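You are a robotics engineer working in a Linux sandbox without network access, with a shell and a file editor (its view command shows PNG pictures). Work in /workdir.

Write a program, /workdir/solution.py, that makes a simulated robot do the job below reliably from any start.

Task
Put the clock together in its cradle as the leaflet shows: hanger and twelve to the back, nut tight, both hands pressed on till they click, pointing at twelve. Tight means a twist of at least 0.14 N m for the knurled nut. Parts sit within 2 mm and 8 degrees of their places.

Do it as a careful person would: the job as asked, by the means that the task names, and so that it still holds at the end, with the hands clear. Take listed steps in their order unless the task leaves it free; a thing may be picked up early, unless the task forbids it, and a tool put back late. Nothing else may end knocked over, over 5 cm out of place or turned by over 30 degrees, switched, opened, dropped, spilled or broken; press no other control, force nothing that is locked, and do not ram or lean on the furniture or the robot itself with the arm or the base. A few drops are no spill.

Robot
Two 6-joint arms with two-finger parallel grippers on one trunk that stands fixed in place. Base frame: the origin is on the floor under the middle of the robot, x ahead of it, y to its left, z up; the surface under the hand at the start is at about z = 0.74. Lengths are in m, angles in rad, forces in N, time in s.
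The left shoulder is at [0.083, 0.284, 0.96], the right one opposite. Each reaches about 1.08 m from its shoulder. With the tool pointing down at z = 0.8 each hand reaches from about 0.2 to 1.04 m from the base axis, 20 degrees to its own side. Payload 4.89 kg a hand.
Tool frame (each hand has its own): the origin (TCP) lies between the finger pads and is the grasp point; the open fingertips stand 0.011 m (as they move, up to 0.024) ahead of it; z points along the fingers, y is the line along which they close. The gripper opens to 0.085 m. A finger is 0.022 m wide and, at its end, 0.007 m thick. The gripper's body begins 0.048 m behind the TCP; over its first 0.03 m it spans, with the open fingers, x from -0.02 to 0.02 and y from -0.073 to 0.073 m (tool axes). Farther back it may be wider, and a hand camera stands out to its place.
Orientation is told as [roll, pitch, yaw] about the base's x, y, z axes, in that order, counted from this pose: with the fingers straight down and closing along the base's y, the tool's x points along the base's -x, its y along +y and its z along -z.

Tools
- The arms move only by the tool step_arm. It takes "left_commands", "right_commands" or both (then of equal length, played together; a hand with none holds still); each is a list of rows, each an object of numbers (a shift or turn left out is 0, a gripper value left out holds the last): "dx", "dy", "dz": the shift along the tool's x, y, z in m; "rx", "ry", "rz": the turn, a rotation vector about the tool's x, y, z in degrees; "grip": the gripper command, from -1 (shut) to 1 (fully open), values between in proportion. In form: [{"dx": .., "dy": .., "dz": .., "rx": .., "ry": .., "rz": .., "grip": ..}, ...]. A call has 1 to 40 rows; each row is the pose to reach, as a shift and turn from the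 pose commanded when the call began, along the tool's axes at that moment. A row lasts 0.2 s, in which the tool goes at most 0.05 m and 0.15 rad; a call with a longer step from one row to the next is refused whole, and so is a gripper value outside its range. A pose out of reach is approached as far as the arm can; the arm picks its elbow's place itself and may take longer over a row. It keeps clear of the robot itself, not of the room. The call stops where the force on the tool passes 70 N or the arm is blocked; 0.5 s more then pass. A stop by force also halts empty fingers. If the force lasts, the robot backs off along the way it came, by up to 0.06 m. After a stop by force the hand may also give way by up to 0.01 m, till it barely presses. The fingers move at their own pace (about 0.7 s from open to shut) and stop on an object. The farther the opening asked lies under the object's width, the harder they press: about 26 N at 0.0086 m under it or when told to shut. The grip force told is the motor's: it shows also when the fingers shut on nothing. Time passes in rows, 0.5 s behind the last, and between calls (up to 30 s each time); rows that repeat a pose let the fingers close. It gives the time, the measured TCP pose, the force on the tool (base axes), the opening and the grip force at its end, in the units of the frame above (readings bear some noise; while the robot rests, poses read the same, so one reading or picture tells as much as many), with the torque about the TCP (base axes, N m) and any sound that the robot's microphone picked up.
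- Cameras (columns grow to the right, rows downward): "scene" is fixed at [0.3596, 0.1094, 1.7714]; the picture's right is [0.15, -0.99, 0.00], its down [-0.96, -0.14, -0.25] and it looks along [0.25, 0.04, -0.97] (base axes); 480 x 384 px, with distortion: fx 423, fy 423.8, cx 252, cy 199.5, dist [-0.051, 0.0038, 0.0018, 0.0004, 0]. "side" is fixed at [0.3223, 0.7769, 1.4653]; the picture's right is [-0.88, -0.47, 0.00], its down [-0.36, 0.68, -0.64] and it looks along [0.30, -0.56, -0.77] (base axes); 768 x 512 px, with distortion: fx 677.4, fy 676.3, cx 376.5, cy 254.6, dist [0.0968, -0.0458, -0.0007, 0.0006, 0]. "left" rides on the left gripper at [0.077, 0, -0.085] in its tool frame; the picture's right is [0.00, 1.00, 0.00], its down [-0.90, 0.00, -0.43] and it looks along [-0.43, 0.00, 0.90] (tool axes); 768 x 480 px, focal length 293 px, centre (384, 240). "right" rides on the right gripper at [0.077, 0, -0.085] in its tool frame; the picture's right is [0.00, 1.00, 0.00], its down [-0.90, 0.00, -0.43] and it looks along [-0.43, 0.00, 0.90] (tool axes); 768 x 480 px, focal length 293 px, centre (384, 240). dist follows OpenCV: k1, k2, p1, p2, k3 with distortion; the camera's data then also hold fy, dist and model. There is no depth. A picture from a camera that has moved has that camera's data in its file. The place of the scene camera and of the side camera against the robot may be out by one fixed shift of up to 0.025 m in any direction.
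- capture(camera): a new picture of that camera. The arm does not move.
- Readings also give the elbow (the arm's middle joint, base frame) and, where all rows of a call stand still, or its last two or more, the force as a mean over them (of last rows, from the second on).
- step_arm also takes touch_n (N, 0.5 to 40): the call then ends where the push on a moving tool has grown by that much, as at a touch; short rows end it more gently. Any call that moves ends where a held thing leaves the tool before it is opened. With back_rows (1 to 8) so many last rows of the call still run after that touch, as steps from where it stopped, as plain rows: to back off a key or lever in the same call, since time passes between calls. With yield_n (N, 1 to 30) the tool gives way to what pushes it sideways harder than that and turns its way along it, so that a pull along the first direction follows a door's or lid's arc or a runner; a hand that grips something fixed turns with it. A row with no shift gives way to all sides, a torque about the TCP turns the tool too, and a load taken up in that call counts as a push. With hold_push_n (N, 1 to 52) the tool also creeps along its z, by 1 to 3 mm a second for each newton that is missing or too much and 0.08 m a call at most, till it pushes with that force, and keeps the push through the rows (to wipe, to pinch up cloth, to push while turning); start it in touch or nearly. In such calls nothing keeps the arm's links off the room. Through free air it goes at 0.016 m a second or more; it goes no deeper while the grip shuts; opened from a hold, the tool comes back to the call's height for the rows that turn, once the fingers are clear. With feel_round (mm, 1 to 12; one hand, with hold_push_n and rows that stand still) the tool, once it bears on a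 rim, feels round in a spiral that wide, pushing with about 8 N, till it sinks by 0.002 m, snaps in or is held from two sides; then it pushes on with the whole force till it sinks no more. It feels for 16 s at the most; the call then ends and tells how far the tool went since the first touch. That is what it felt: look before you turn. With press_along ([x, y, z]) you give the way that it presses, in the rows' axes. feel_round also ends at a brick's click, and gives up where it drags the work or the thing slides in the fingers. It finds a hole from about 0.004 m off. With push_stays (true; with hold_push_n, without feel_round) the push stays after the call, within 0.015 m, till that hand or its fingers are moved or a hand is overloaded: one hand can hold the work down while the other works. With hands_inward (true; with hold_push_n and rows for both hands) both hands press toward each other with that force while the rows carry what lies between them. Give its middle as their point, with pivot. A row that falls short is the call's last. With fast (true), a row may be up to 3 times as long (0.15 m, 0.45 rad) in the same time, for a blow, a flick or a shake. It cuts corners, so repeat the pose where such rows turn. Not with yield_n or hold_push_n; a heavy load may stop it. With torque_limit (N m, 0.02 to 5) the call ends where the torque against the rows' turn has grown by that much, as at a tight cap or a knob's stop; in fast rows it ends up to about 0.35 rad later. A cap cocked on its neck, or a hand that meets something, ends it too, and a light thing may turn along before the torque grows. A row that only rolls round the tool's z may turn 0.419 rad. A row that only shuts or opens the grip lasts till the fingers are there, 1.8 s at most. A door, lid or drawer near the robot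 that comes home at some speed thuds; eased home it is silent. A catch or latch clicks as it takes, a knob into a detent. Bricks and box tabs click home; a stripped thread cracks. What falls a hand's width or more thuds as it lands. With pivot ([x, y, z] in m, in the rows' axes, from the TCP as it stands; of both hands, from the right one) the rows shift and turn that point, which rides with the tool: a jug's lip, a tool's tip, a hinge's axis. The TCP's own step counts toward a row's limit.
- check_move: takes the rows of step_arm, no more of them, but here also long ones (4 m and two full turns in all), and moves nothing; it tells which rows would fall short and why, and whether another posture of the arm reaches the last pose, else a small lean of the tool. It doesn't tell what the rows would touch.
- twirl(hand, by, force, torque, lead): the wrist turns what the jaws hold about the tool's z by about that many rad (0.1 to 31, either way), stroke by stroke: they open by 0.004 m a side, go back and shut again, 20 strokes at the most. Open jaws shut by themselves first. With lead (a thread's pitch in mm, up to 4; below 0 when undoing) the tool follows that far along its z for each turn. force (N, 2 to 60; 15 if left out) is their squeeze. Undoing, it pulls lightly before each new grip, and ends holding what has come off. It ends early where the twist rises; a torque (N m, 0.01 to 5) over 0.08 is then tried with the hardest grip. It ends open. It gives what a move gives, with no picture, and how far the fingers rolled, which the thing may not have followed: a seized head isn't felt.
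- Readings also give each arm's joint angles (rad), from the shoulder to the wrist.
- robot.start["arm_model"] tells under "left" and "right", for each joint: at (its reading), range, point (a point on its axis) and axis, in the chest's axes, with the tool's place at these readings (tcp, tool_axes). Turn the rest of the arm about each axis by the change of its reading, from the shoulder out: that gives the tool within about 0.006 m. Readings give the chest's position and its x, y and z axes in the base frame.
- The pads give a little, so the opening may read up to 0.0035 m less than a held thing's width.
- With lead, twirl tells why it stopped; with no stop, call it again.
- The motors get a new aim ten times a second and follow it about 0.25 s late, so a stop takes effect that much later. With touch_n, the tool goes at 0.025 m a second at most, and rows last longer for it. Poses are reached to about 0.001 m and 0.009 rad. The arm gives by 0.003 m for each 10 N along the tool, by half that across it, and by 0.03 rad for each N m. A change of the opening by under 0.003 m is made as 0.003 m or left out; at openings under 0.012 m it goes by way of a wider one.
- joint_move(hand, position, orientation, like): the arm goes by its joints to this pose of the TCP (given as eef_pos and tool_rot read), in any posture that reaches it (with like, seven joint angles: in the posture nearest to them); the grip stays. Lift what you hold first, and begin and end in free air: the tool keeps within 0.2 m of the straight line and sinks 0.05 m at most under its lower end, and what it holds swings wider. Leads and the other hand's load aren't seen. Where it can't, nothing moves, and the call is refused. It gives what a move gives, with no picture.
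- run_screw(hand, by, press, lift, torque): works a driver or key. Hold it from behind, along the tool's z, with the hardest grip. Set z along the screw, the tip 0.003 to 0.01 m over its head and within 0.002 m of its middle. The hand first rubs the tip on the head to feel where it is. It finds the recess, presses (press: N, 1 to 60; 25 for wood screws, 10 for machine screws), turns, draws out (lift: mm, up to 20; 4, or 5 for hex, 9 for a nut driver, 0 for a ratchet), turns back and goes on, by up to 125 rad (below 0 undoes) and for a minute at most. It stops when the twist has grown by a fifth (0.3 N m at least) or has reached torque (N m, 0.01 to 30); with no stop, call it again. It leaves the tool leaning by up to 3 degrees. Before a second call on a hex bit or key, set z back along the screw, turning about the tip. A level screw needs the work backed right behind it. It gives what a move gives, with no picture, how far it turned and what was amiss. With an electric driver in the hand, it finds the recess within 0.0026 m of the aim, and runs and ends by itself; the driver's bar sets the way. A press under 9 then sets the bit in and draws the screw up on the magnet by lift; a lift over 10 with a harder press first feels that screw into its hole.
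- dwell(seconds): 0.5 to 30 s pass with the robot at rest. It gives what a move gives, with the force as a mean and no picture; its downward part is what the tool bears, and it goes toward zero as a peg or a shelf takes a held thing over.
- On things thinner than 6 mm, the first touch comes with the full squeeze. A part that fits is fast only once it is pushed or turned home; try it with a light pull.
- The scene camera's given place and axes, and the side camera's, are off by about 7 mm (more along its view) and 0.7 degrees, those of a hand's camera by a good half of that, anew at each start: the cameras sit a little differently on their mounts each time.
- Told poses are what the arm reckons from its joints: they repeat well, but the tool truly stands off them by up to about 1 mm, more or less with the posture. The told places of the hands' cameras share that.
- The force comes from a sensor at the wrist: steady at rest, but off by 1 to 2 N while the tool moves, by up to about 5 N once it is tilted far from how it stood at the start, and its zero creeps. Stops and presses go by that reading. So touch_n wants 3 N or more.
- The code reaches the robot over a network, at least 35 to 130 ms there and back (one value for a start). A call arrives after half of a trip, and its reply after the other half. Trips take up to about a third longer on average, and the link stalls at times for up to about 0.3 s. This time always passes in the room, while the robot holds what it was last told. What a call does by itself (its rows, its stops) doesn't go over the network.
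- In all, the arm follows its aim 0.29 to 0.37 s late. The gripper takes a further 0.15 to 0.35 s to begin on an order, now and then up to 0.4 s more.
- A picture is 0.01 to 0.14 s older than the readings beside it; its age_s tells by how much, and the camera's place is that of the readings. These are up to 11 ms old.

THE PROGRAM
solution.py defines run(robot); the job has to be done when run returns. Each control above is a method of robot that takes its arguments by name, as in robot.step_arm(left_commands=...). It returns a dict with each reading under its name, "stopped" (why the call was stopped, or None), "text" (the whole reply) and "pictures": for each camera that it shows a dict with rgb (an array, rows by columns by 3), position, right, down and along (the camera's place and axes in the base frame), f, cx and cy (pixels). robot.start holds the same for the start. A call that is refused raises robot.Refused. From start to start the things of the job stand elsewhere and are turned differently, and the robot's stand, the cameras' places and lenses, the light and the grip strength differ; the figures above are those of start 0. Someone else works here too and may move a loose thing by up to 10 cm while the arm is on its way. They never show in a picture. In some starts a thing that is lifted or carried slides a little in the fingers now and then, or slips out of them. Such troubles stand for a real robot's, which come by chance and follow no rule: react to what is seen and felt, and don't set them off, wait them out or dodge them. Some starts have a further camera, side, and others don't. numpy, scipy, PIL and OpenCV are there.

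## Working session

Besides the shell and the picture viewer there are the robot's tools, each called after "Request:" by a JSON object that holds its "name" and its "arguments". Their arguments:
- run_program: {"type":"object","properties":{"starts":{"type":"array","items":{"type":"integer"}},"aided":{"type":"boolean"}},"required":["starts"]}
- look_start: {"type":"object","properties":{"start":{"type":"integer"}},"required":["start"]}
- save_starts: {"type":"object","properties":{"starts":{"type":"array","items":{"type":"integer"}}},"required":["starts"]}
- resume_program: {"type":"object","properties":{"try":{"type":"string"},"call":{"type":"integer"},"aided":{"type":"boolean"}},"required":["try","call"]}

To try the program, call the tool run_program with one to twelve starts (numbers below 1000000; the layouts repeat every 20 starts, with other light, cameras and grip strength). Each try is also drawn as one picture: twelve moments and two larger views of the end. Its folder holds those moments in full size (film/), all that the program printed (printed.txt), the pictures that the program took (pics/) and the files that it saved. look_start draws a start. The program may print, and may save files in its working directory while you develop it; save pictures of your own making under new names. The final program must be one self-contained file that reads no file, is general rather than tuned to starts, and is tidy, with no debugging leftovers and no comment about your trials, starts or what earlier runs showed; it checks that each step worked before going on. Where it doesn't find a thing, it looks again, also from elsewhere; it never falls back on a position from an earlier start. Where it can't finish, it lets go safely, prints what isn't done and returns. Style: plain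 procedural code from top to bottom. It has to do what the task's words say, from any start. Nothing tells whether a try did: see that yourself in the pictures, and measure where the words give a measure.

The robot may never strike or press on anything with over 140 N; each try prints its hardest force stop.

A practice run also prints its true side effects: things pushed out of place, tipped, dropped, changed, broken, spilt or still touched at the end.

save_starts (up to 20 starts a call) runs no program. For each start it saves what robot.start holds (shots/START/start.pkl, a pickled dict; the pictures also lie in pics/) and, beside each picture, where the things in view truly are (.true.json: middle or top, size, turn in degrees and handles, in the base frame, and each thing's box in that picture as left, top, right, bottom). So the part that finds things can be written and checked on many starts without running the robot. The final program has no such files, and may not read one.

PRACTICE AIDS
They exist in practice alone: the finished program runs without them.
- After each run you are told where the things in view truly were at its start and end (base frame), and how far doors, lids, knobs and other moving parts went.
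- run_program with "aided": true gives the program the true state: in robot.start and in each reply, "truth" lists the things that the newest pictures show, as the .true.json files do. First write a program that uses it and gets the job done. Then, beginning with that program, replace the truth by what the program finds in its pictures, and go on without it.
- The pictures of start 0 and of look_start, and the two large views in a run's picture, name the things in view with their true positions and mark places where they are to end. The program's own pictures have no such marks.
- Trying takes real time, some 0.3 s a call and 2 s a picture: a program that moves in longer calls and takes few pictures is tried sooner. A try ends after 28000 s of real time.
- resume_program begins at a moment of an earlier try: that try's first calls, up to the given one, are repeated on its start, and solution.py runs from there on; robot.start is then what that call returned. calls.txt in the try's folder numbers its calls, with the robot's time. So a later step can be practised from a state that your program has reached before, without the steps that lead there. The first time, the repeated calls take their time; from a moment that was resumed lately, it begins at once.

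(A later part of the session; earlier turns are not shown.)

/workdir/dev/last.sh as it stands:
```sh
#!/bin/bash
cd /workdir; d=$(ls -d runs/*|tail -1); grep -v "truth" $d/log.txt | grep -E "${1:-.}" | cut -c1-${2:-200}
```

```bash
cd /workdir && dev/last.sh "locate|low look|at depth|in hand|lowered|pushed|tap|on seat|PRINT|line" 180
```

```text
[104] locate rubber washer [ 736.7 -242.9  757.4] yaw -3.8 tilt 0.0
[108] low look [ 736.7 -243.   757.1] yaw -3.8 tilt 0.0 0.954 yaw 10.000 lean 0.000
[110] at depth [ 0.1 -0.8 -0.   2.  -0.   1.5] 0.861
[124] locate rubber washer [ 680.6 -171.4  742.4] yaw -0.0 tilt 0.0
[129] low look [ 680.3 -171.6  742.4] yaw -0.0 tilt 0.0 0.964 yaw -78.438 lean 1.050
[131] at depth [0.6 0.6 0.8 4.  2.  4. ] 0.960
[134] in hand rubber washer [-10.4  -0.1  25.2] was [-9.2 -0.5 22.8] [ 679.5 -168.9  764. ] yaw 2.1 tilt 1.6 support 0.842
[134] in hand rubber washer [-8.9 -0.  23.6] was [-9.2 -0.5 22.8] [ 679.7 -169.6  766.1] yaw 1.3 tilt 1.8 support 0.796
[136] in hand rubber washer [-10.4  -0.1  25.3] was [-8.9 -0.  23.6] [735.4 -29.  860.5] yaw -29.3 tilt 1.4 support 0.726
[136] in hand rubber washer [-9.   0.2 23.6] was [-8.9 -0.  23.6] [735.3 -29.9 862.6] yaw -28.3 tilt 1.1 support 0.750
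[138] lowered [ 0.1  0.1 -0.4  4.8 -0.4  2. ]
[147] rubber line 0.586
[161] locate dial [682.7 276.8 820.3] yaw 55.4 tilt 0.0
[200] on seat dial [736.5 -30.  826.6] yaw 2.8 tilt 0.0 off [ 1.2 -0.4  0.7] support 0.804 colour 0.819
[214] on seat dial [736.2 -30.1 826.6] yaw -10.0 tilt 0.0 off [ 0.2 -0.3  0.7] support 0.779 colour 0.820
[228] on seat dial [736.3 -29.7 826.8] yaw 1.6 tilt 0.0 off [ 0.7 -0.2  0.8] support 0.798 colour 0.817
[232] locate brass washer [ 717.3 -294.6  756.9] yaw 0.0 tilt 0.0
[236] low look [ 717.3 -294.6  756.7] yaw 0.0 tilt 0.0 0.883 yaw 10.000 lean 0.000
[238] at depth [ 0.2 -0.   0.  -0.   4.   5.5] 0.804
[252] locate brass washer [ 660.1 -199.8  741.7] yaw 0.0 tilt 0.0
[256] low look [ 659.9 -199.8  741.7] yaw 0.0 tilt 0.0 0.703 yaw -80.120 lean 1.050
[258] at depth [0.4 0.3 1.2 0.  2.  0.4] 0.638
[262] in hand brass washer [-11.6  -0.1  25. ] was [-10.2   0.1  23.2] [ 659.6 -198.9  762.1] yaw -0.1 tilt 2.1 support 0.750
[262] in hand brass washer [-10.2  -0.1  23.2] was [-10.2   0.1  23.2] [ 659.8 -199.7  764.2] yaw -0.1 tilt 3.2 support 0.736
[264] in hand brass washer [-10.1  -0.1  23. ] was [-10.2  -0.1  23.2] [735.6 -29.9 861.1] yaw -28.4 tilt 1.2 support 0.737
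[264] in hand brass washer [-10.3  -0.1  23.2] was [-10.2  -0.1  23.2] [735.7 -29.8 860.9] yaw -28.4 tilt 1.5 support 0.746
[266] lowered [-0.2 -0.5  0.5  3.8 -0.1 -0.2]
[275] on seat brass washer [736.5 -29.2 828. ] yaw -0.4 tilt 0.0 off [0.7 1.  0.4] support 0.757 colour 0.678
```

```bash
cd /workdir && wc -l src/*.py && cat dev/build.sh && ls dev runs
```

```text
  175 src/10_motion.py
   55 src/20_camera.py
  133 src/30_shapes.py
  167 src/40_vision.py
   31 src/45_calibrate.py
   80 src/48_measure.py
  117 src/50_find.py
  217 src/60_handle.py
  151 src/70_dial.py
  228 src/80_steps.py
 1354 total
#!/bin/bash
# build.sh [main.py] : dev build
cd /workdir; (cat src/[1-8]*.py $1; cat dev/harness.py) > solution.py; python3 -m py_compile solution.py && echo built
dev:
ba.py
base.py
build.sh
collect.py
crad.py
cradles.json
dots.py
dots2.py
e1.py
full.py
harness.py
inj.py
k.py
last.sh
lib.py
m1.py
m2.py
meas.py
meas2.py
mont.py
mount0.pkl
mount1.pkl
mount10.pkl
mount11.pkl
mount14.pkl
mount16.pkl
mount18.pkl
mount19.pkl
mount2.pkl
mount4.pkl
mount7.pkl
mount9.pkl
r.py
r1.py
simcal.py
sub.py
sum.py
t1.py
t10.py
t11.py
t12.py
t13.py
t14.py
t15.py
t16.py
t17.py
t18.py
t19.py
t2.py
t20.py
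t21.py
t22.py
t3.py
t4.py
t5.py
t6.py
t7.py
t8.py
t9.py
x0.npy

runs:
002_start0
003_start0
004_start0
005_start6
006_start0
006_start9
007_start1
007_start10
007_start11
007_start14
007_start16
007_start18
007_start19
007_start2
007_start4
007_start7
008_start1
009_start1
010_start1
011_start1
012_start1
013_start1
014_start1
015_start1
016_start1
017_start1
018_start1
019_start0
019_start9
020_start0
020_start11
020_start14
020_start16
020_start18
020_start9
021_start1
021_start10
021_start12
021_start18
021_start2
021_start3
021_start4
021_start5
021_start6
021_start7
021_start8
021_start9
022_start5
023_start5
024_start9
025_start9
026_start9
027_start9
028_start5
029_start5
030_start5
031_start5
032_start5
033_start5
034_start5
```

```bash
cd /workdir && cat src/10_motion.py src/20_camera.py src/30_shapes.py
```

```text
import cv2
import numpy as np
from scipy.optimize import least_squares
from scipy.spatial.transform import Rotation

UP = np.array([0.0, 0.0, 1.0])
TOOL_DOWN = np.diag([-1.0, 1.0, -1.0])
FULL_OPENING = 0.085
TIP = 0.0241                    # fingertips ahead of the TCP, jaws half shut or less
GIVE = 0.00055                  # how far the arm's aim lies beyond the tool for each N of a push
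TRAVEL_HEIGHT = 0.92
BASES = {'left': np.array([0.06, 0.42]), 'right': np.array([0.06, -0.42])}
PARKING = {'left': np.array([0.4, 0.66, 1.06, 0, 0, 0]), 'right': np.array([0.4, -0.6, 1.06, 0, 0, 0])}
CAMERA_PLACE = np.array([0.077, 0.0, -0.085])
CAMERA_AXES = np.array([[0.0, -0.90283, -0.43], [1.0, 0.0, 0.0], [0.0, -0.43, 0.90283]])

now = {}                        # the latest readings
sounds = []                     # what the microphone has picked up
aim = {}                        # per hand: commanded x, y, z, roll, pitch, yaw
mount = {}                      # per hand: the camera's shift and turn off its told mount
balance = {}                    # per hand: colour gains that make the table grey
world = {}                      # per part: its pose when last seen
carried = {}                    # per hand that holds a part: the part's name and its pose in the tool's frame


class Trouble(Exception):
    """A step that could not be done."""


def wrap(angle):
    return (angle + np.pi) % (2 * np.pi) - np.pi


def unit(vector):
    return vector / np.maximum(np.linalg.norm(vector, axis=-1, keepdims=True), 1e-12)


def heading(angle):
    return np.array([np.cos(angle), np.sin(angle), 0.0])


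def turn(rpy):
    return Rotation.from_euler('xyz', rpy).as_matrix()


def tool_axes(pose):
    return turn(pose[3:]) @ TOOL_DOWN


def tool_pose(place, yaw=0.0, pitch=0.0, roll=0.0):
    return np.r_[place, roll, pitch, yaw]


def raised(pose, by):
    return pose + np.r_[0.0, 0.0, by, 0.0, 0.0, 0.0]


def backed(pose, by):
    return pose - np.r_[by * tool_axes(pose)[:, 2], 0.0, 0.0, 0.0]


def bearing(hand, place):
    """Direction and distance of a place from the arm's base."""
    out = place[:2] - BASES[hand]
    return np.arctan2(out[1], out[0]), np.linalg.norm(out)


def read_pose(hand):
    pose = np.r_[now[hand + '_eef_pos'], now[hand + '_tool_rot']]
    if hand in aim:
        pose[5] = aim[hand][5] + wrap(pose[5] - aim[hand][5])
    return pose


def path(start, goal, step):
    count = max(np.linalg.norm(goal[:3] - start[:3]) / step, np.abs(goal[3:] - start[3:]).sum() / 0.14, 1)
    return list(np.linspace(start, goal, int(np.ceil(count)) + 1)[1:])


def rows_for(hand, poses):
    axes = tool_axes(aim[hand])
    rows = []
    for pose in poses:
        shift = axes.T @ (pose[:3] - aim[hand][:3])
        twist = Rotation.from_matrix(axes.T @ tool_axes(pose)).as_rotvec(degrees=True)
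        rows.append(dict(zip(('dx', 'dy', 'dz', 'rx', 'ry', 'rz'), map(float, [*shift, *twist]))))
    return rows


def note(reply):
    now.clear()
    now.update(reply)
    sounds.append(str(reply.get('heard')))


def play(robot, hand, poses, **options):
    """Run the tool through these poses, as far as it gets. Gives the reason for a stop, or None."""
    for first in range(0, len(poses), 20):
        part = poses[first:first + 20]
        note(robot.step_arm(**{hand + '_commands': rows_for(hand, part)}, **options))
        aim[hand] = part[-1].copy()
        miss = read_pose(hand) - aim[hand]
        if now['stopped'] or np.linalg.norm(miss[:3]) > 0.005 or np.abs(miss[3:]).max() > 0.05:
            aim[hand] += miss
            break
    return now['stopped']


def move(robot, hand, *goals, step=0.04):
    """Move through free air by way of these poses and come to rest. Gives whether the last was reached."""
    for route in (goals, goals[-1:]):
        poses = [aim[hand]]
        for goal in route:
            poses += path(poses[-1], goal, step)
        stop = play(robot, hand, poses[1:] + [poses[-1]] * 2)
        if stop:
            raise Trouble(f'the {hand} arm stopped: {stop}')
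        miss = read_pose(hand) - goals[-1]
        if np.linalg.norm(miss[:3]) < 0.0015 and np.abs(miss[3:]).max() < 0.02:
            aim[hand] += 0.4 * miss
            return True
        log('miss', hand, miss * 1000)
        aim[hand] = read_pose(hand)
        if np.linalg.norm(miss[:3]) > 0.03:
            break
    return False


def go(robot, hand, *goals, step=0.04):
    if not move(robot, hand, *goals, step=step):
        raise Trouble(f'a pose is out of the {hand} arm\'s reach')


def within_reach(hand, pose):
    """The pose of the upright tool, drawn toward the arm's base if the arm is too short for it."""
    ahead, distance = bearing(hand, pose)
    return pose - np.r_[max(0.0, distance - 0.893 + 0.3 * (pose[2] - 0.92)) * heading(ahead), 0.0, 0.0, 0.0]


def travel(robot, hand, goal, height=TRAVEL_HEIGHT):
    """Go up, across and down to a pose. Gives whether it was reached."""
    if np.linalg.norm(goal[:2] - aim[hand][:2]) < 0.003:
        return move(robot, hand, goal)
    ends = [within_reach(hand, raised(pose, max(0.0, height - pose[2]))) for pose in (aim[hand], goal)]
    return move(robot, hand, *ends, goal)


def park(robot, hand):
    if np.linalg.norm(aim[hand][:3] - PARKING[hand][:3]) > 0.03:
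        travel(robot, hand, PARKING[hand], 1.0)


def approach(robot, hand, goal, touch=4.0, step=0.004):
    """Go straight toward a pose till something is felt. Gives whether something was."""
    return play(robot, hand, path(aim[hand], goal, step) + [goal], touch_n=touch) is not None


def push(robot, hand, force, **options):
    """Bear down along the fingers with this force."""
    play(robot, hand, [aim[hand]] * 10, hold_push_n=force, **options)
    aim[hand] = backed(read_pose(hand), -GIVE * force)


def set_jaws(robot, hand, opening):
    command = float(np.clip(2 * opening / FULL_OPENING - 1, -1, 1))
    note(robot.step_arm(**{hand + '_commands': [{'grip': command}]}))


def look(robot, hand):
    picture = robot.capture(camera=hand)['pictures'][hand]
    axes = np.column_stack([picture['right'], picture['down'], picture['along']])
    return {'hand': hand, 'rgb': np.asarray(picture['rgb']), 'f': picture['f'],
            'centre': np.array([picture['cx'], picture['cy']]), 'opening': now[hand + '_width'],
            'place': np.array(now[hand + '_eef_pos']),
            'axes': Rotation.from_matrix(axes @ CAMERA_AXES.T).as_matrix()}


def camera(view, error=None):
    """Place and axes of the camera that took this view."""
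    error = mount[view['hand']] if error is None else error
    return (view['place'] + view['axes'] @ (CAMERA_PLACE + error[:3]),
            view['axes'] @ Rotation.from_rotvec(error[3:]).as_matrix() @ CAMERA_AXES)


def project(view, points, error=None):
    place, axes = camera(view, error)
    local = (points - place) @ axes
    return local[..., :2] / np.maximum(local[..., 2:], 1e-3) * view['f'] + view['centre']


def sample(image, pixels):
    grid = pixels.astype(np.float32).reshape(len(pixels), -1, 2)
    values = cv2.remap(image, grid, None, cv2.INTER_LINEAR, borderMode=cv2.BORDER_REPLICATE)
    return values.reshape(pixels.shape[:-1] + image.shape[2:])


def colours(view):
    """The picture with its colour cast taken out."""
    if 'colours' not in view:
        view['colours'] = view['rgb'].astype(np.float32) * balance[view['hand']]
    return view['colours']


def set_balance(hand, views):
    """Most of what a survey shows is grey table."""
    pixels = np.concatenate([v['rgb'][20:280:4, 100:-100:4].reshape(-1, 3) for v in views]).astype(float) + 1
    grey = np.median(pixels / pixels.mean(1, keepdims=True), 0)
    balance[hand] = (1 / 255 / grey).astype(np.float32)


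def clear_of_gripper(view):
    """Mask of the picture's pixels that show neither the fingers nor the gripper's body."""
    if 'clear' not in view:
        mask = np.full(view['rgb'].shape[:2], 255, np.uint8)
        half = view['opening'] / 2
        tip = TIP - 0.013 * max(0.0, (half - 0.02) / 0.0225) ** 2
        margin = 0.0007 if mount[view['hand']].any() else 0.005
        finger = [(0.011, half - margin, tip + margin), (0.011, half + 0.008 + margin, tip + margin),
                  (0.012, half + 0.016 + margin, tip - 0.03), (0.012, half - margin, tip - 0.04)]
        linkage = [(0.016, half + 0.003, tip - 0.03), (0.02, half + 0.036, tip - 0.03),
                   (0.02, 0.08, -0.055), (0.02, min(half, 0.012), -0.05)]
        body = [(0.02, -0.08, -0.042), (0.02, 0.08, -0.042), (0.02, 0.08, -0.07), (0.02, -0.08, -0.07)]
        for part in (finger, linkage, body):
            for side in (-1, 1):
                corners = np.array([(sign * x, side * y, z) for x, y, z in part for sign in (-1, 1)])
                pixels = project(view, view['place'] + corners @ view['axes'].T)
                cv2.fillConvexPoly(mask, cv2.convexHull(np.round(pixels).astype(np.int32)), 0)
        mask[:3], mask[-3:], mask[:, :3], mask[:, -3:] = 0, 0, 0, 0
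        view['clear'] = mask
    return view['clear']


# The parts. Each has its origin in the middle of its top face and its x axis toward
# the hanger, the twelve or the tip. Outlines are given in mm.

def frame(place, axes=np.eye(3)):
    matrix = np.eye(4)
    matrix[:3, :3], matrix[:3, 3] = axes, place
    return matrix


def placed(pose, points):
    return points @ pose[:3, :3].T + pose[:3, 3]


def yaw_of(pose):
    return np.arctan2(pose[1, 0], pose[0, 0])


def tilt_of(pose):
    return np.arccos(np.clip(pose[2, 2], -1, 1))


def arc(radius, middle=(0, 0), first=0.0, last=360.0, count=24):
    angles = np.radians(np.linspace(first, last, count + 1))
    return np.c_[np.cos(angles), np.sin(angles)] * radius + middle


def rounded_square(half, radius):
    signs = ((1, 1), (-1, 1), (-1, -1), (1, -1))
    corners = [arc(radius, np.multiply(s, half - radius), 90 * i, 90 * i + 90, 6) for i, s in enumerate(signs)]
    return np.vstack(corners + [corners[0][:1]])


def trace(line, z, gap):
    """Evenly spaced points along a line, and the normals to the right of its way."""
    line = np.asarray(line, float)
    length = np.r_[0, np.cumsum(np.linalg.norm(np.diff(line, axis=0), axis=1))]
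    count = max(2, int(length[-1] / gap))
    at = (np.arange(count) + 0.5) * length[-1] / count
    points, ahead, behind = (np.c_[np.interp(at + d, length, line[:, 0]), np.interp(at + d, length, line[:, 1])]
                             for d in (0, gap / 3, -gap / 3))
    way = unit(ahead - behind)
    return np.c_[points, np.full(count, z)] / 1000, np.c_[way[:, 1], -way[:, 0], np.zeros(count)]


def wall(line, top, bottom, gap=1.0, crease=False):
    """Edges of an upright wall: its top shows where it faces away (1), its foot where it faces the camera (-1)."""
    edges = [(*trace(line, top, gap), 0 if crease else 1)]
    return edges if bottom is None else edges + [(*trace(line, bottom, gap), -1)]


def spots(lines, z=0.0, gap=2.0):
    return np.vstack([trace(line, z, gap)[0] for line in lines])


def circle(radius, middle=(0, 0)):
    return arc(radius, middle, count=72)


def leanings(yaws=(0,), lean=0.0):
    flat = [turn([0, 0, np.radians(yaw)]) for yaw in yaws]
    return np.array(flat + [Rotation.from_rotvec(lean * heading(a)).as_matrix()
                            for a in np.arange(12 if lean else 0) * np.pi / 6])


def ring_shape(colour, outer, inner, height):
    face = spots([circle(inner + 1.8), circle((inner + outer) / 2), circle(outer - 1.6)])
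    cues = [(colour, face, spots([circle(outer + 1.8), circle(outer + 3.5)]))]
    if colour != 'dark':
        cues.append((colour, face, spots([circle(1.0), circle(inner - 1.7)], gap=1.0)))
    thick = height > 3
    edges = wall(circle(outer), -0.2, 0.2 - height, 0.7, thick)
    edges += wall(circle(inner)[::-1], -0.2, None if thick else 0.2 - height, 0.7, thick)
    return {'cues': cues, 'edges': edges, 'turns': leanings(lean=0.55), 'round': True, 'height': height / 1000}


def hand_shape(colour, hole, root, waist, widest, length):
    upper = np.array([(length, 0.4), (waist, widest), (6.6, root)])
    tail = np.array([(-6.6, 3.2), (-18, 4.2), (-18, -4.2), (-6.6, -3.2)])
    blade = np.vstack([upper[::-1] * [1, -1], upper])
    edges = wall(blade, -1.9, -4.1, 1.5) + wall(tail, -1.9, -4.1)
    edges += wall(circle(7.1), -0.2, None, 0.5, True) + wall(circle(hole)[::-1], -0.1, None, 0.6, True)
    for first in (40, 220):
        edges += wall(arc(7.1, first=first, last=first + 100), -0.2, -5.8, 0.7)[1:]
    cues = [(colour, spots([circle(5.0)]), spots([arc(10.5, first=a, last=a + 100) for a in (40, 220)]))]
    cues.append(('dark', spots([circle(hole / 4)], -0.5, 0.8), spots([circle(5.0)])))
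    for first, last in ((-16, -9), (9, length / 2), (length / 2, length - 10)):
        inside = spots([[(first, y), (last, y)] for y in (-1, 1)], -2)
        cues.append((colour, inside, spots([[(first, y), (last, y)] for y in (-8.5, 8.5)], -2)))
    return {'cues': cues, 'marks': cues[2:], 'edges': edges, 'turns': leanings(range(0, 360, 3)), 'height': 0.006}


def movement_shape():
    hanger = [(28, -8.9), (50, -8.9), (50, 8.9), (28, 8.9)]
    body = spots([rounded_square(25, 6), rounded_square(20, 5)], gap=5)
    bush = np.array([(0, 0, z / 1000) for z in range(2, 15, 2)])
    cues = [('dark', body, spots([rounded_square(37, 14)], -8, 5)), ('yellow', bush, body)]
    return {'cues': cues, 'edges': wall(rounded_square(28, 7.5), -0.3, -15.7, 1.5), 'posts': SHAFT,
            'hanger': wall(hanger, -0.5, -1.8) + wall(circle(3.9, (42, 0))[::-1], -0.5, -1.8),
            'turns': leanings(range(0, 90, 5)), 'height': 0.016}


def cradle_shape():
    edges, clips = wall(rounded_square(33.7, 1.5), -0.4, None, 2.0), []
    for index, signs in enumerate(((1, 1), (-1, 1), (-1, -1), (1, -1))):
        inner, middle, outer = (arc(r, np.multiply(signs, 20.8), 90 * index, 90 * index + 90) for r in (7.7, 9.7, 11.7))
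        edges += wall(np.vstack([outer, inner[::-1], outer[:1]]), 7, 0, 0.8)
        clips.append(middle)
    top = spots([rounded_square(8, 4), rounded_square(20, 14), circle(25)], gap=5)
    return {'cues': [('wood', top, spots([clip], 6.5)) for clip in clips], 'edges': edges,
            'turns': leanings(range(-45, 45, 3))}


def dial_shape():
    hours = [80 * heading(np.pi / 6 * hour)[:2] for hour in range(1, 12)]
    between = [80 * heading(np.pi / 6 * (hour + 0.5))[:2] for hour in range(12)]
    edges = wall(circle(89.9), -0.3, -5.7, 6.0)
    for dot in hours:
        edges += wall(circle(2.7, dot), 0, None, 1.2, True)
    gaps = spots([circle(1.0, middle) for middle in between], gap=3)
    cues = [('blue', spots([circle(86), circle(74)], gap=8), spots([circle(96), circle(100)], -3, 8))]
    marks = [('yellow', spots([circle(0.8, dot) for dot in hours], gap=2), gaps),
             ('yellow', spots([[(73, -4), (73, 4), (75, 3), (75, -3)]], gap=1.5), gaps)]
    return {'cues': cues, 'marks': marks, 'edges': edges, 'turns': leanings(), 'height': 0.006}


SHAFT = [(0.0039, 0.002, 0.014), (0.0026, 0.0185, 0.023), (0.00175, 0.0255, 0.029)]    # radius, from, to
SHAPES = {'cradle': cradle_shape(), 'movement': movement_shape(), 'dial': dial_shape(),
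          'rubber washer': ring_shape('dark', 13, 4.4, 2), 'brass washer': ring_shape('yellow', 10.5, 4.4, 1.6),
          'nut': ring_shape('pale', 10.4, 4.2, 7),
          'hour hand': hand_shape('yellow', 2.9, 3.3, 35, 5.2, 53),
          'minute hand': hand_shape('pale', 2.0, 3.1, 50, 3.9, 75)}
```

```bash
cd /workdir && cat src/40_vision.py src/45_calibrate.py src/48_measure.py src/50_find.py
```

```text
def channel(view, name):
    """A picture of one colour quality, scaled so that a clear difference is about 2."""
    if name not in view:
        red, green, blue = cv2.split(cv2.GaussianBlur(colours(view), (0, 0), 0.6))
        most = np.maximum(np.maximum(red, green), blue) + 0.05
        if name == 'dark':
            view[name] = -np.log(most) / 0.14
        elif name == 'pale':
            view[name] = np.log(np.minimum(np.minimum(red, green), blue) + 0.05) / 0.06
        elif name == 'yellow':
            view[name] = np.clip(np.minimum(2 * green - red - blue, red - blue) / most, 0, 0.25) / 0.04
        elif name == 'blue':
            view[name] = np.clip((blue - red) / most, 0, 0.16) / 0.04
        else:
            view[name] = np.clip((red - blue) / most, 0, 0.4) / 0.07
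    return view[name]


def likeness(view, cues, places, turns):
    """For each pose, how well the colours on and beside the part differ as they should (1 at best)."""
    scores = []
    for name, on, off in cues:
        pixels = project(view, places[:, None] + np.vstack([on, off]) @ turns.transpose(0, 2, 1))
        values = sample(channel(view, name), pixels)
        seen = sample(clear_of_gripper(view), pixels) > 250
        level = (values[:, :len(on)].mean(1) + values[:, len(on):].mean(1)) / 2
        votes = np.tanh(values - level[:, None]) * seen
        scores.append((votes[:, :len(on)].mean(1) - votes[:, len(on):].mean(1)) / 2)
    return (np.min(scores, 0) + np.mean(scores, 0)) / 2


def candidates(view, cues, middle, reach, count):
    """Places on the level of middle where the part's colours, averaged over all its turns, fit best."""
    name, on, off = cues[0]
    size = np.linalg.norm(off[:, :2], axis=1).max()
    cell = np.clip(size / 16, 0.001, 0.002)
    steps = np.arange(-int(reach / cell), int(reach / cell) + 1) * cell
    grid = middle + steps[:, None, None] * [1, 0, 0] + steps[None, :, None] * [0, 1, 0]
    pixels = project(view, grid)
    span = np.arange(-int(size / cell) - 2, int(size / cell) + 3) * cell
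    radii = np.hypot(span[:, None], span[None, :])
    weights = []
    for points in (on, off):
        weight = np.exp(-((radii[..., None] - np.linalg.norm(points[:, :2], axis=1)) / cell) ** 2).sum(2)
        weights.append((weight / weight.sum()).astype(np.float32))
    plan = sample(channel(view, name), pixels)
    inside, outside = (cv2.filter2D(plan, -1, weight) for weight in weights)
    unrest = np.sqrt(np.maximum(cv2.filter2D(plan * plan, -1, weights[0]) - inside ** 2, 0))
    score = (inside - outside) / (unrest + 1.5)
    score[cv2.filter2D((sample(clear_of_gripper(view), pixels) > 250).astype(np.float32), -1, weights[0]) < 0.7] = 0
    peaks = np.argwhere((score == cv2.dilate(score, np.ones((9, 9)))) & (score > 0.25))
    peaks = sorted(peaks, key=lambda peak: -score[tuple(peak)])[:count]
    return [grid[tuple(peak)] for peak in peaks], cell


def detect(view, kind, middle, reach, count=8):
    """Likely poses of a part in one view, as (score, pose), the best first."""
    shape = SHAPES[kind]
    places, cell = candidates(view, shape['cues'], middle, reach, count)
    around = np.array([(x, y, 0) for x in range(-2, 3) for y in range(-2, 3)])
    found = []
    for place in places:
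        turns = shape['turns']
        for step in (2.0 * cell, cell, 0.4 * cell):
            pairs = np.array([(a, t) for a in range(len(around)) for t in range(len(turns))])
            scores = likeness(view, shape['cues'], place + step * around[pairs[:, 0]], turns[pairs[:, 1]])
            order = pairs[np.argsort(-scores)]
            place, turns = place + step * around[order[0, 0]], turns[list(dict.fromkeys(order[:, 1]))[:6]]
        found.append((scores.max(), frame(place, turns[0])))
    return sorted(found, key=lambda item: -item[0])


def shown_edges(view, edges, posts, pose):
    """The points of the part's edges that this view can show, and the ways in which the edges run there."""
    eye = pose[:3, :3].T @ (camera(view)[0] - pose[:3, 3])
    points, ways = [], []
    for spot, normal, side in edges:
        keep = side * np.sum((eye - spot) * normal, axis=1) <= 0
        points.append(spot[keep])
        ways.append(np.cross(UP, normal[keep]))
    for radius, low, high in posts:
        heights = np.arange(low, high, 0.0005)[:, None]
        for sign in (-1, 1):
            points.append(sign * radius * unit(np.cross(UP, eye)) + heights * UP)
            ways.append(np.ones_like(heights) * UP)
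    return np.vstack(points), np.vstack(ways)


def drawn_edges(view, edges, posts, pose):
    """The part's edge points that no finger hides, with their pixels and their normals in the picture."""
    points, ways = shown_edges(view, edges, posts, pose)
    pixels = project(view, placed(pose, points))
    along = unit(project(view, placed(pose, points + 1e-4 * ways)) - pixels)
    keep = sample(clear_of_gripper(view), pixels) > 250
    return points[keep], pixels[keep], along[keep, ::-1] * [1, -1]


def contrast(view, pixels, normal):
    """How much the colour changes across these pixels."""
    if 'smooth' not in view:
        view['smooth'] = cv2.GaussianBlur(colours(view), (0, 0), 0.6)
    ahead, behind = (sample(view['smooth'], pixels + side * normal) for side in (0.75, -0.75))
    return np.linalg.norm(ahead - behind, axis=-1) / (np.linalg.norm(ahead + behind, axis=-1) ** 0.5 + 0.1)


def snap(views, edges, posts, pose, reach, depth=0.0, step=0.0005):
    """Shift a pose, by reach within the part's plane and by depth out of it, to where its edges meet most contrast."""
    across, up = (np.arange(-int(far / step), int(far / step) + 1) * step for far in (reach, depth))
    shifts = np.array([(x, y, z) for x in across for y in across for z in up])
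    score = -np.linalg.norm(shifts, axis=1)
    for view in views:
        points, _, normal = drawn_edges(view, edges, posts, pose)
        if len(points):
            every = len(points) // 150 + 1
            pixels = project(view, placed(pose, points[::every] + shifts[:, None]))
            score += np.tanh(contrast(view, pixels, normal[::every]) / 0.08).mean(1)
    return pose @ frame(shifts[score.argmax()])


def find_edges(view, edges, posts, pose, reach):
    """Look across each expected edge for the real one. Gives the points seen, their pixels, normals and strengths."""
    points, pixels, normal = drawn_edges(view, edges, posts, pose)
    if not len(points):
        return points, pixels, normal, np.zeros(0)
    offsets = np.arange(-reach - 0.25, reach + 0.26, 0.25)
    slope = contrast(view, pixels[:, None] + offsets[:, None] * normal[:, None], normal[:, None])
    peak = (slope[:, 1:-1] >= slope[:, :-2]) & (slope[:, 1:-1] > slope[:, 2:])
    merit = peak * slope[:, 1:-1] * np.exp(-(offsets[1:-1] / reach) ** 2)
    rows, best = np.arange(len(points)), merit.argmax(1) + 1
    before, top, after = slope[rows, best - 1], slope[rows, best], slope[rows, best + 1]
    offset = offsets[best] + 0.125 * np.clip((after - before) / np.maximum(2 * top - before - after, 1e-6), -1, 1)
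    strength = np.clip((top - 0.012) / 0.04, 0, 1) * peak.any(1)
    return points, pixels + offset[:, None] * normal, normal, strength


def nudged(pose, change, axes):
    return frame(pose[:3, 3] + axes @ change[:3], Rotation.from_rotvec(axes @ change[3:]).as_matrix() @ pose[:3, :3])


def fit(views, edges, posts, start, spread, axes=np.eye(3), reaches=(4, 3, 2, 1.5)):
    """Refine a pose till the part's edges lie on those in the views.

    spread tells how far start may be off, along and about axes. Gives the pose and the share of edges met.
    """
    change, pose, support = np.zeros(6), start, 0.0
    for reach in reaches:
        hits = [find_edges(view, edges, posts, pose, reach) for view in views]
        strength = np.concatenate([hit[3] for hit in hits])
        if len(strength) < 12:
            return start, 0.0

        def misses(trial):
            at = nudged(start, trial, axes)
            return np.concatenate([np.sum((project(view, placed(at, points)) - pixels) * normal, axis=1)
                                   for view, (points, pixels, normal, _) in zip(views, hits)])

        for _ in range(4):
            miss = misses(change)
            slopes = np.column_stack([(misses(change + step) - miss) / 1e-6 for step in np.eye(6) * 1e-6])
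            weight = strength / (1 + (miss / (0.3 * reach)) ** 2)
            stiffness = slopes.T @ (slopes * weight[:, None]) + np.diag(1 / np.square(spread))
            change = change - np.linalg.solve(stiffness, slopes.T @ (weight * miss) + change / np.square(spread))
        pose = nudged(start, change, axes)
        support = np.mean(strength * np.exp(-(misses(change) / 0.9) ** 2))
    return pose, support


def calibrate(hand, views, edges, guesses):
    """Work out how the camera sits on its mount from many views of a few small round things.

    Gives whether the views agree.
    """
    mount[hand] = np.zeros(6)
    state = np.r_[mount[hand], np.ravel(guesses)]
    for reach in (0.012, 0.002, 0.001):
        sightings = []
        for view in views:
            for index, place in enumerate(state[6:].reshape(-1, 3)):
                pose = snap([view], edges, [], frame(place), reach)
                pose, support = fit([view], edges, [], pose, [0.003] * 3 + [1e-5] * 3, reaches=(3, 2, 1.5))
                if support > 0.5:
                    sightings.append((view, index, project(view, pose[:3, 3])))
        if len({id(view) for view, _, _ in sightings}) < 0.75 * len(views):
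            return False

        def misses(trial):
            places = trial[6:].reshape(-1, 3)
            seen = [(project(view, places[index], trial[:6]) - pixel) / 0.25 for view, index, pixel in sightings]
            return np.r_[np.ravel(seen), trial[:3] / 0.004, trial[3:6] / 0.008, (places - guesses).ravel() / 0.02]

        state = least_squares(misses, state, loss='soft_l1', x_scale=0.001).x
        mount[hand] = state[:6]
        for view in views:
            view.pop('clear', None)
    log('cal', hand, mount[hand] * 1000, len(sightings), np.sqrt(np.mean(misses(state)[:2 * len(sightings)] ** 2)) * .25)
    return np.median(np.abs(misses(state)[:2 * len(sightings)])) < 4


def sightings(views, kind, levels):
    """Poses of a part in these distant views, the likeliest first. On a small part, two views have to agree."""
    seen, reach = [], 0.42 if kind == 'dial' else 0.33
    for number, view in enumerate(views):
        ahead = view['place'] - 0.03 * view['axes'][:, 0]
        for level in levels:
            seen += [(score, number, pose) for score, pose in detect(view, kind, np.r_[ahead[:2], level], reach, 16)]
    ranked = []
    for own, _, pose in seen:
        scores = np.zeros(len(views))
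        for score, number, other in seen:
            if np.linalg.norm(other[:3, 3] - pose[:3, 3]) < 0.012:
                scores[number] = max(scores[number], score)
        third, second = np.sort(scores)[-3:-1]
        if (own if kind == 'dial' else second) > 0.5 and own == scores.max():
            ranked.append((own + second + 0.3 * third, pose))
    return [pose for _, pose in sorted(ranked, key=lambda item: -item[0])]


def agreement(views, cues, places, turns):
    return np.mean([likeness(view, cues, places, turns) for view in views], 0)


def refine(views, kind, pose):
    """Fit a part to close views, lying flat unless it clearly leans. Gives its pose and the share of edges met."""
    shape = SHAPES[kind]
    edges, posts = shape['edges'], shape.get('posts', [])
    spin = 1e-5 if shape.get('round') else 0.1
    flat = frame(pose[:3, 3], turn([0, 0, yaw_of(pose)]))
    flat = fit(views, edges, posts, snap(views, edges, posts, flat, 0.002, 0.002), [0.003] * 3 + [1e-5, 1e-5, spin])
    free = fit(views, edges, posts, snap(views, edges, posts, pose, 0.002, 0.002), [0.003] * 3 + [0.2, 0.2, spin])
    return free if tilt_of(free[0]) > (0.2 if shape.get('round') else 0.05) and free[1] > flat[1] + 0.04 else flat


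def orient(views, kind, pose):
    """Turn a pose so that its x axis points to the dial's twelve, a hand's tip or the movement's hanger."""
    shape = SHAPES[kind]
    if 'marks' in shape:
        turns = pose[:3, :3] @ leanings(np.arange(0, 360, 0.5))
        scores = agreement(views, shape['marks'], np.tile(pose[:3, 3], (len(turns), 1)), turns)
        return frame(pose[:3, 3], turns[scores.argmax()])
    if 'hanger' in shape:
        poses = [pose @ frame(np.zeros(3), quarter) for quarter in leanings(range(0, 360, 90))]
        return max(poses, key=lambda at: fit(views, shape['hanger'], [], at, [1e-4] * 6, reaches=(1.5,))[1])
    return pose


def rubber_shows(views, seat):
    """On the black movement, the rubber washer shows only as a darker line: its rim on the side of the camera."""
    middles = seat[:3, 3] + np.array([(x, y, -3) for x in range(-4, 5) for y in range(-4, 5)]) * 0.0004
    depths = []
    for view in views:
        toward = camera(view)[0] - seat[:3, 3]
        ways = np.array([heading(np.arctan2(toward[1], toward[0]) + angle) for angle in np.linspace(-1.4, 1.4, 40)])
        inner, rim, outer = (sample(channel(view, 'dark'), project(view, middles[:, None] + radius * ways))
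                             for radius in (0.0115, 0.013, 0.0145))
        depths.append(rim - np.maximum(inner, outer))
    log('rubber line', np.median(np.hstack(depths), axis=1).max())
    return np.median(np.hstack(depths), axis=1).max() > 0.08


def measure(views, kind, middle, reach):
    """The pose of a part within reach of middle, from close views from different sides, or None."""
    cues = SHAPES[kind]['cues']
    best, merit = None, 0.35
    for view in views:
        for score, pose in detect(view, kind, middle, reach, 6)[:2]:
            ray = unit(pose[:3, 3] - camera(view)[0])
            places = pose[:3, 3] + np.arange(-0.024, 0.0241, 0.001)[:, None] * ray
            scores = agreement(views, cues, places, np.tile(pose[:3, :3], (len(places), 1, 1)))
            if scores.max() < 0.3:
                continue
            pose = frame(places[scores.argmax()], pose[:3, :3])
            pose, support = refine(views, kind, orient(views, kind, pose) if kind == 'dial' else pose)
            worth = support * max(0, agreement(views, cues, pose[None, :3, 3], pose[None, :3, :3])[0]) ** 0.5
            if worth > merit:
                best, merit = pose, worth
    return orient(views, kind, best) if kind == 'movement' and best is not None else best


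SURVEY_SPOTS = ((0.46, -0.2), (0.46, -0.45), (0.62, -0.45), (0.62, -0.2), (0.62, 0.05), (0.56, 0.27), (0.42, 0.3),
                (0.46, 0.05))
SURVEY_HEIGHT = 1.05
LOW, HIGH = 0.752, 0.824        # levels of things on the table or board, and on the cradle or dial
ON_POSTS = 0.757                # where top faces lie at first, except for these:
LEVELS = {'cradle': 0.804, 'dial': 0.821, 'nut': 0.751}
CALIBRATION_VIEWS = [((0, 0, 0.12), 0, 0), ((0.03, 0.06, 0.13), 60, 0), ((0, 0, 0.045), 120, 0),
                     ((0, 0, 0.075), 80, 28), ((0, 0, 0.075), 80, -28), ((0, 0, 0.075), 0, -28),
                     ((0, 0, 0.075), 0, 28), ((0, 0, 0.045), 0, 0), ((0.03, -0.06, 0.13), -60, 0),
                     ((0, 0, 0.045), -110, 0)]      # the target in the tool's axes, yaw, pitch


def survey(robot, offset=0.0):
    """Views of the whole table from high up."""
    park(robot, 'left')
    views = []
    for x, y in SURVEY_SPOTS:
        pose = tool_pose([x + offset, y - offset, SURVEY_HEIGHT], 8 * offset)
        travel(robot, 'right', within_reach('right', pose), SURVEY_HEIGHT)
        views.append(look(robot, 'right'))
    return views


def possible(kind, pose):
    """Whether a part can lie at this pose: not in another's place, in the air, or on the leaflet behind the cradle."""
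    apart = {name: np.linalg.norm(pose[:2, 3] - other[:2, 3]) for name, other in world.items() if name != kind}
    if 'cradle' in apart:
        behind, aside = pose[:2, 3] - world['cradle'][:2, 3]
        if behind > 0.13 and abs(aside) < 0.28:
            return False
    if pose[2, 3] > 0.79:
        return kind in ('cradle', 'dial') or any(apart.get(name, 1.0) < 0.095 for name in ('cradle', 'dial', 'rest'))
    return all(distance > (0.052 if name == 'movement' else 0.014) or world[name][2, 3] > 0.79
               for name, distance in apart.items())


def find_parts(robot):
    """Note roughly where the parts lie."""
    views = survey(robot)
    set_balance('right', views)
    for kind in SHAPES:
        poses = [pose for pose in sightings(views, kind, [LEVELS.get(kind, ON_POSTS)]) if possible(kind, pose)]
        if poses:
            world[kind] = poses[0]
        log(kind, world.get(kind))


def places_to_look(robot, kind):
    """Where a part may be: where it was last seen, wherever new surveys show its like, or on the clock."""
    if kind in world:
        yield world[kind][:3, 3]
    for offset in (0.05, -0.05):
        poses = sightings(survey(robot, offset), kind, {LEVELS.get(kind, ON_POSTS), 0.745, HIGH})
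        places = []
        for pose in poses:
            if possible(kind, pose) and all(np.linalg.norm(pose[:2, 3] - place[:2]) > 0.05 for place in places):
                places.append(pose[:3, 3])
        yield from places[:3]
        if offset > 0 and 'cradle' in world:
            yield np.r_[world['cradle'][:2, 3], HIGH]


def nearer_hand(kind, place):
    """The right arm does the work, except on the dial's rest and where only the left one gets."""
    far = bearing('right', place)[1] > max(0.86, bearing('left', place)[1])
    return 'left' if kind == 'dial' or (kind == 'movement' and far) else 'right'


def views_from_above(robot, hand, place, height=0.11, swings=(1.0, -1.0)):
    """Views of a place from several sides, with the fingertips higher than anything they could meet."""
    park(robot, 'left' if hand == 'right' else 'right')
    spot = np.r_[place[:2], max(place[2] + height, 0.885)]
    views = []
    for yaw in sorted(swings, reverse=bool(aim[hand][5] > 0)):
        travel(robot, hand, within_reach(hand, tool_pose(spot, yaw)))
        views.append(look(robot, hand))
    return views


def locate(robot, kind, hand=None, swings=(1.0, -1.0)):
    """Find a part and measure its pose from close by. Gives the views that show it."""
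    for place in places_to_look(robot, kind):
        for _ in range(3):
            views = views_from_above(robot, hand or nearer_hand(kind, place), place, swings=swings)
            poses = (measure(views, kind, np.r_[place[:2], level], 0.125) for level in (place[2], LOW, HIGH))
            pose = next((pose for pose in poses if pose is not None and possible(kind, pose)), None)
            log('locate', kind, pose)
            if pose is None:
                break
            if np.linalg.norm(pose[:2, 3] - place[:2]) < 0.025:
                world[kind] = pose
                return views
            place = pose[:3, 3]
    world.pop(kind, None)
    raise Trouble(f'the {kind} was not found')


def calibrate_camera(robot, hand, kind):
    """Measure the mount of a hand's camera on the rubber washer or on the dial's dots."""
    for _ in range(3):
        mount[hand] = np.zeros(6)
        locate(robot, kind, hand, swings=(0.0,))
        views = []
        for target, yaw, pitch in CALIBRATION_VIEWS:
            pose = tool_pose(world[kind][:3, 3], np.radians(yaw), np.radians(pitch))
            pose[:3] -= tool_axes(pose) @ target
            move(robot, hand, pose)
            views.append(look(robot, hand))
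        if kind == 'dial':
            edges, middles = wall(circle(2.7), 0, None, 0.5, True), [0.08 * heading(np.pi / 6 * h) for h in range(1, 12, 2)]
        else:
            edges, middles = SHAPES[kind]['edges'], [np.zeros(3)]
        if calibrate(hand, views, edges, placed(world[kind], np.array(middles))):
            return
    raise Trouble(f'the {hand} camera could not be calibrated')
```

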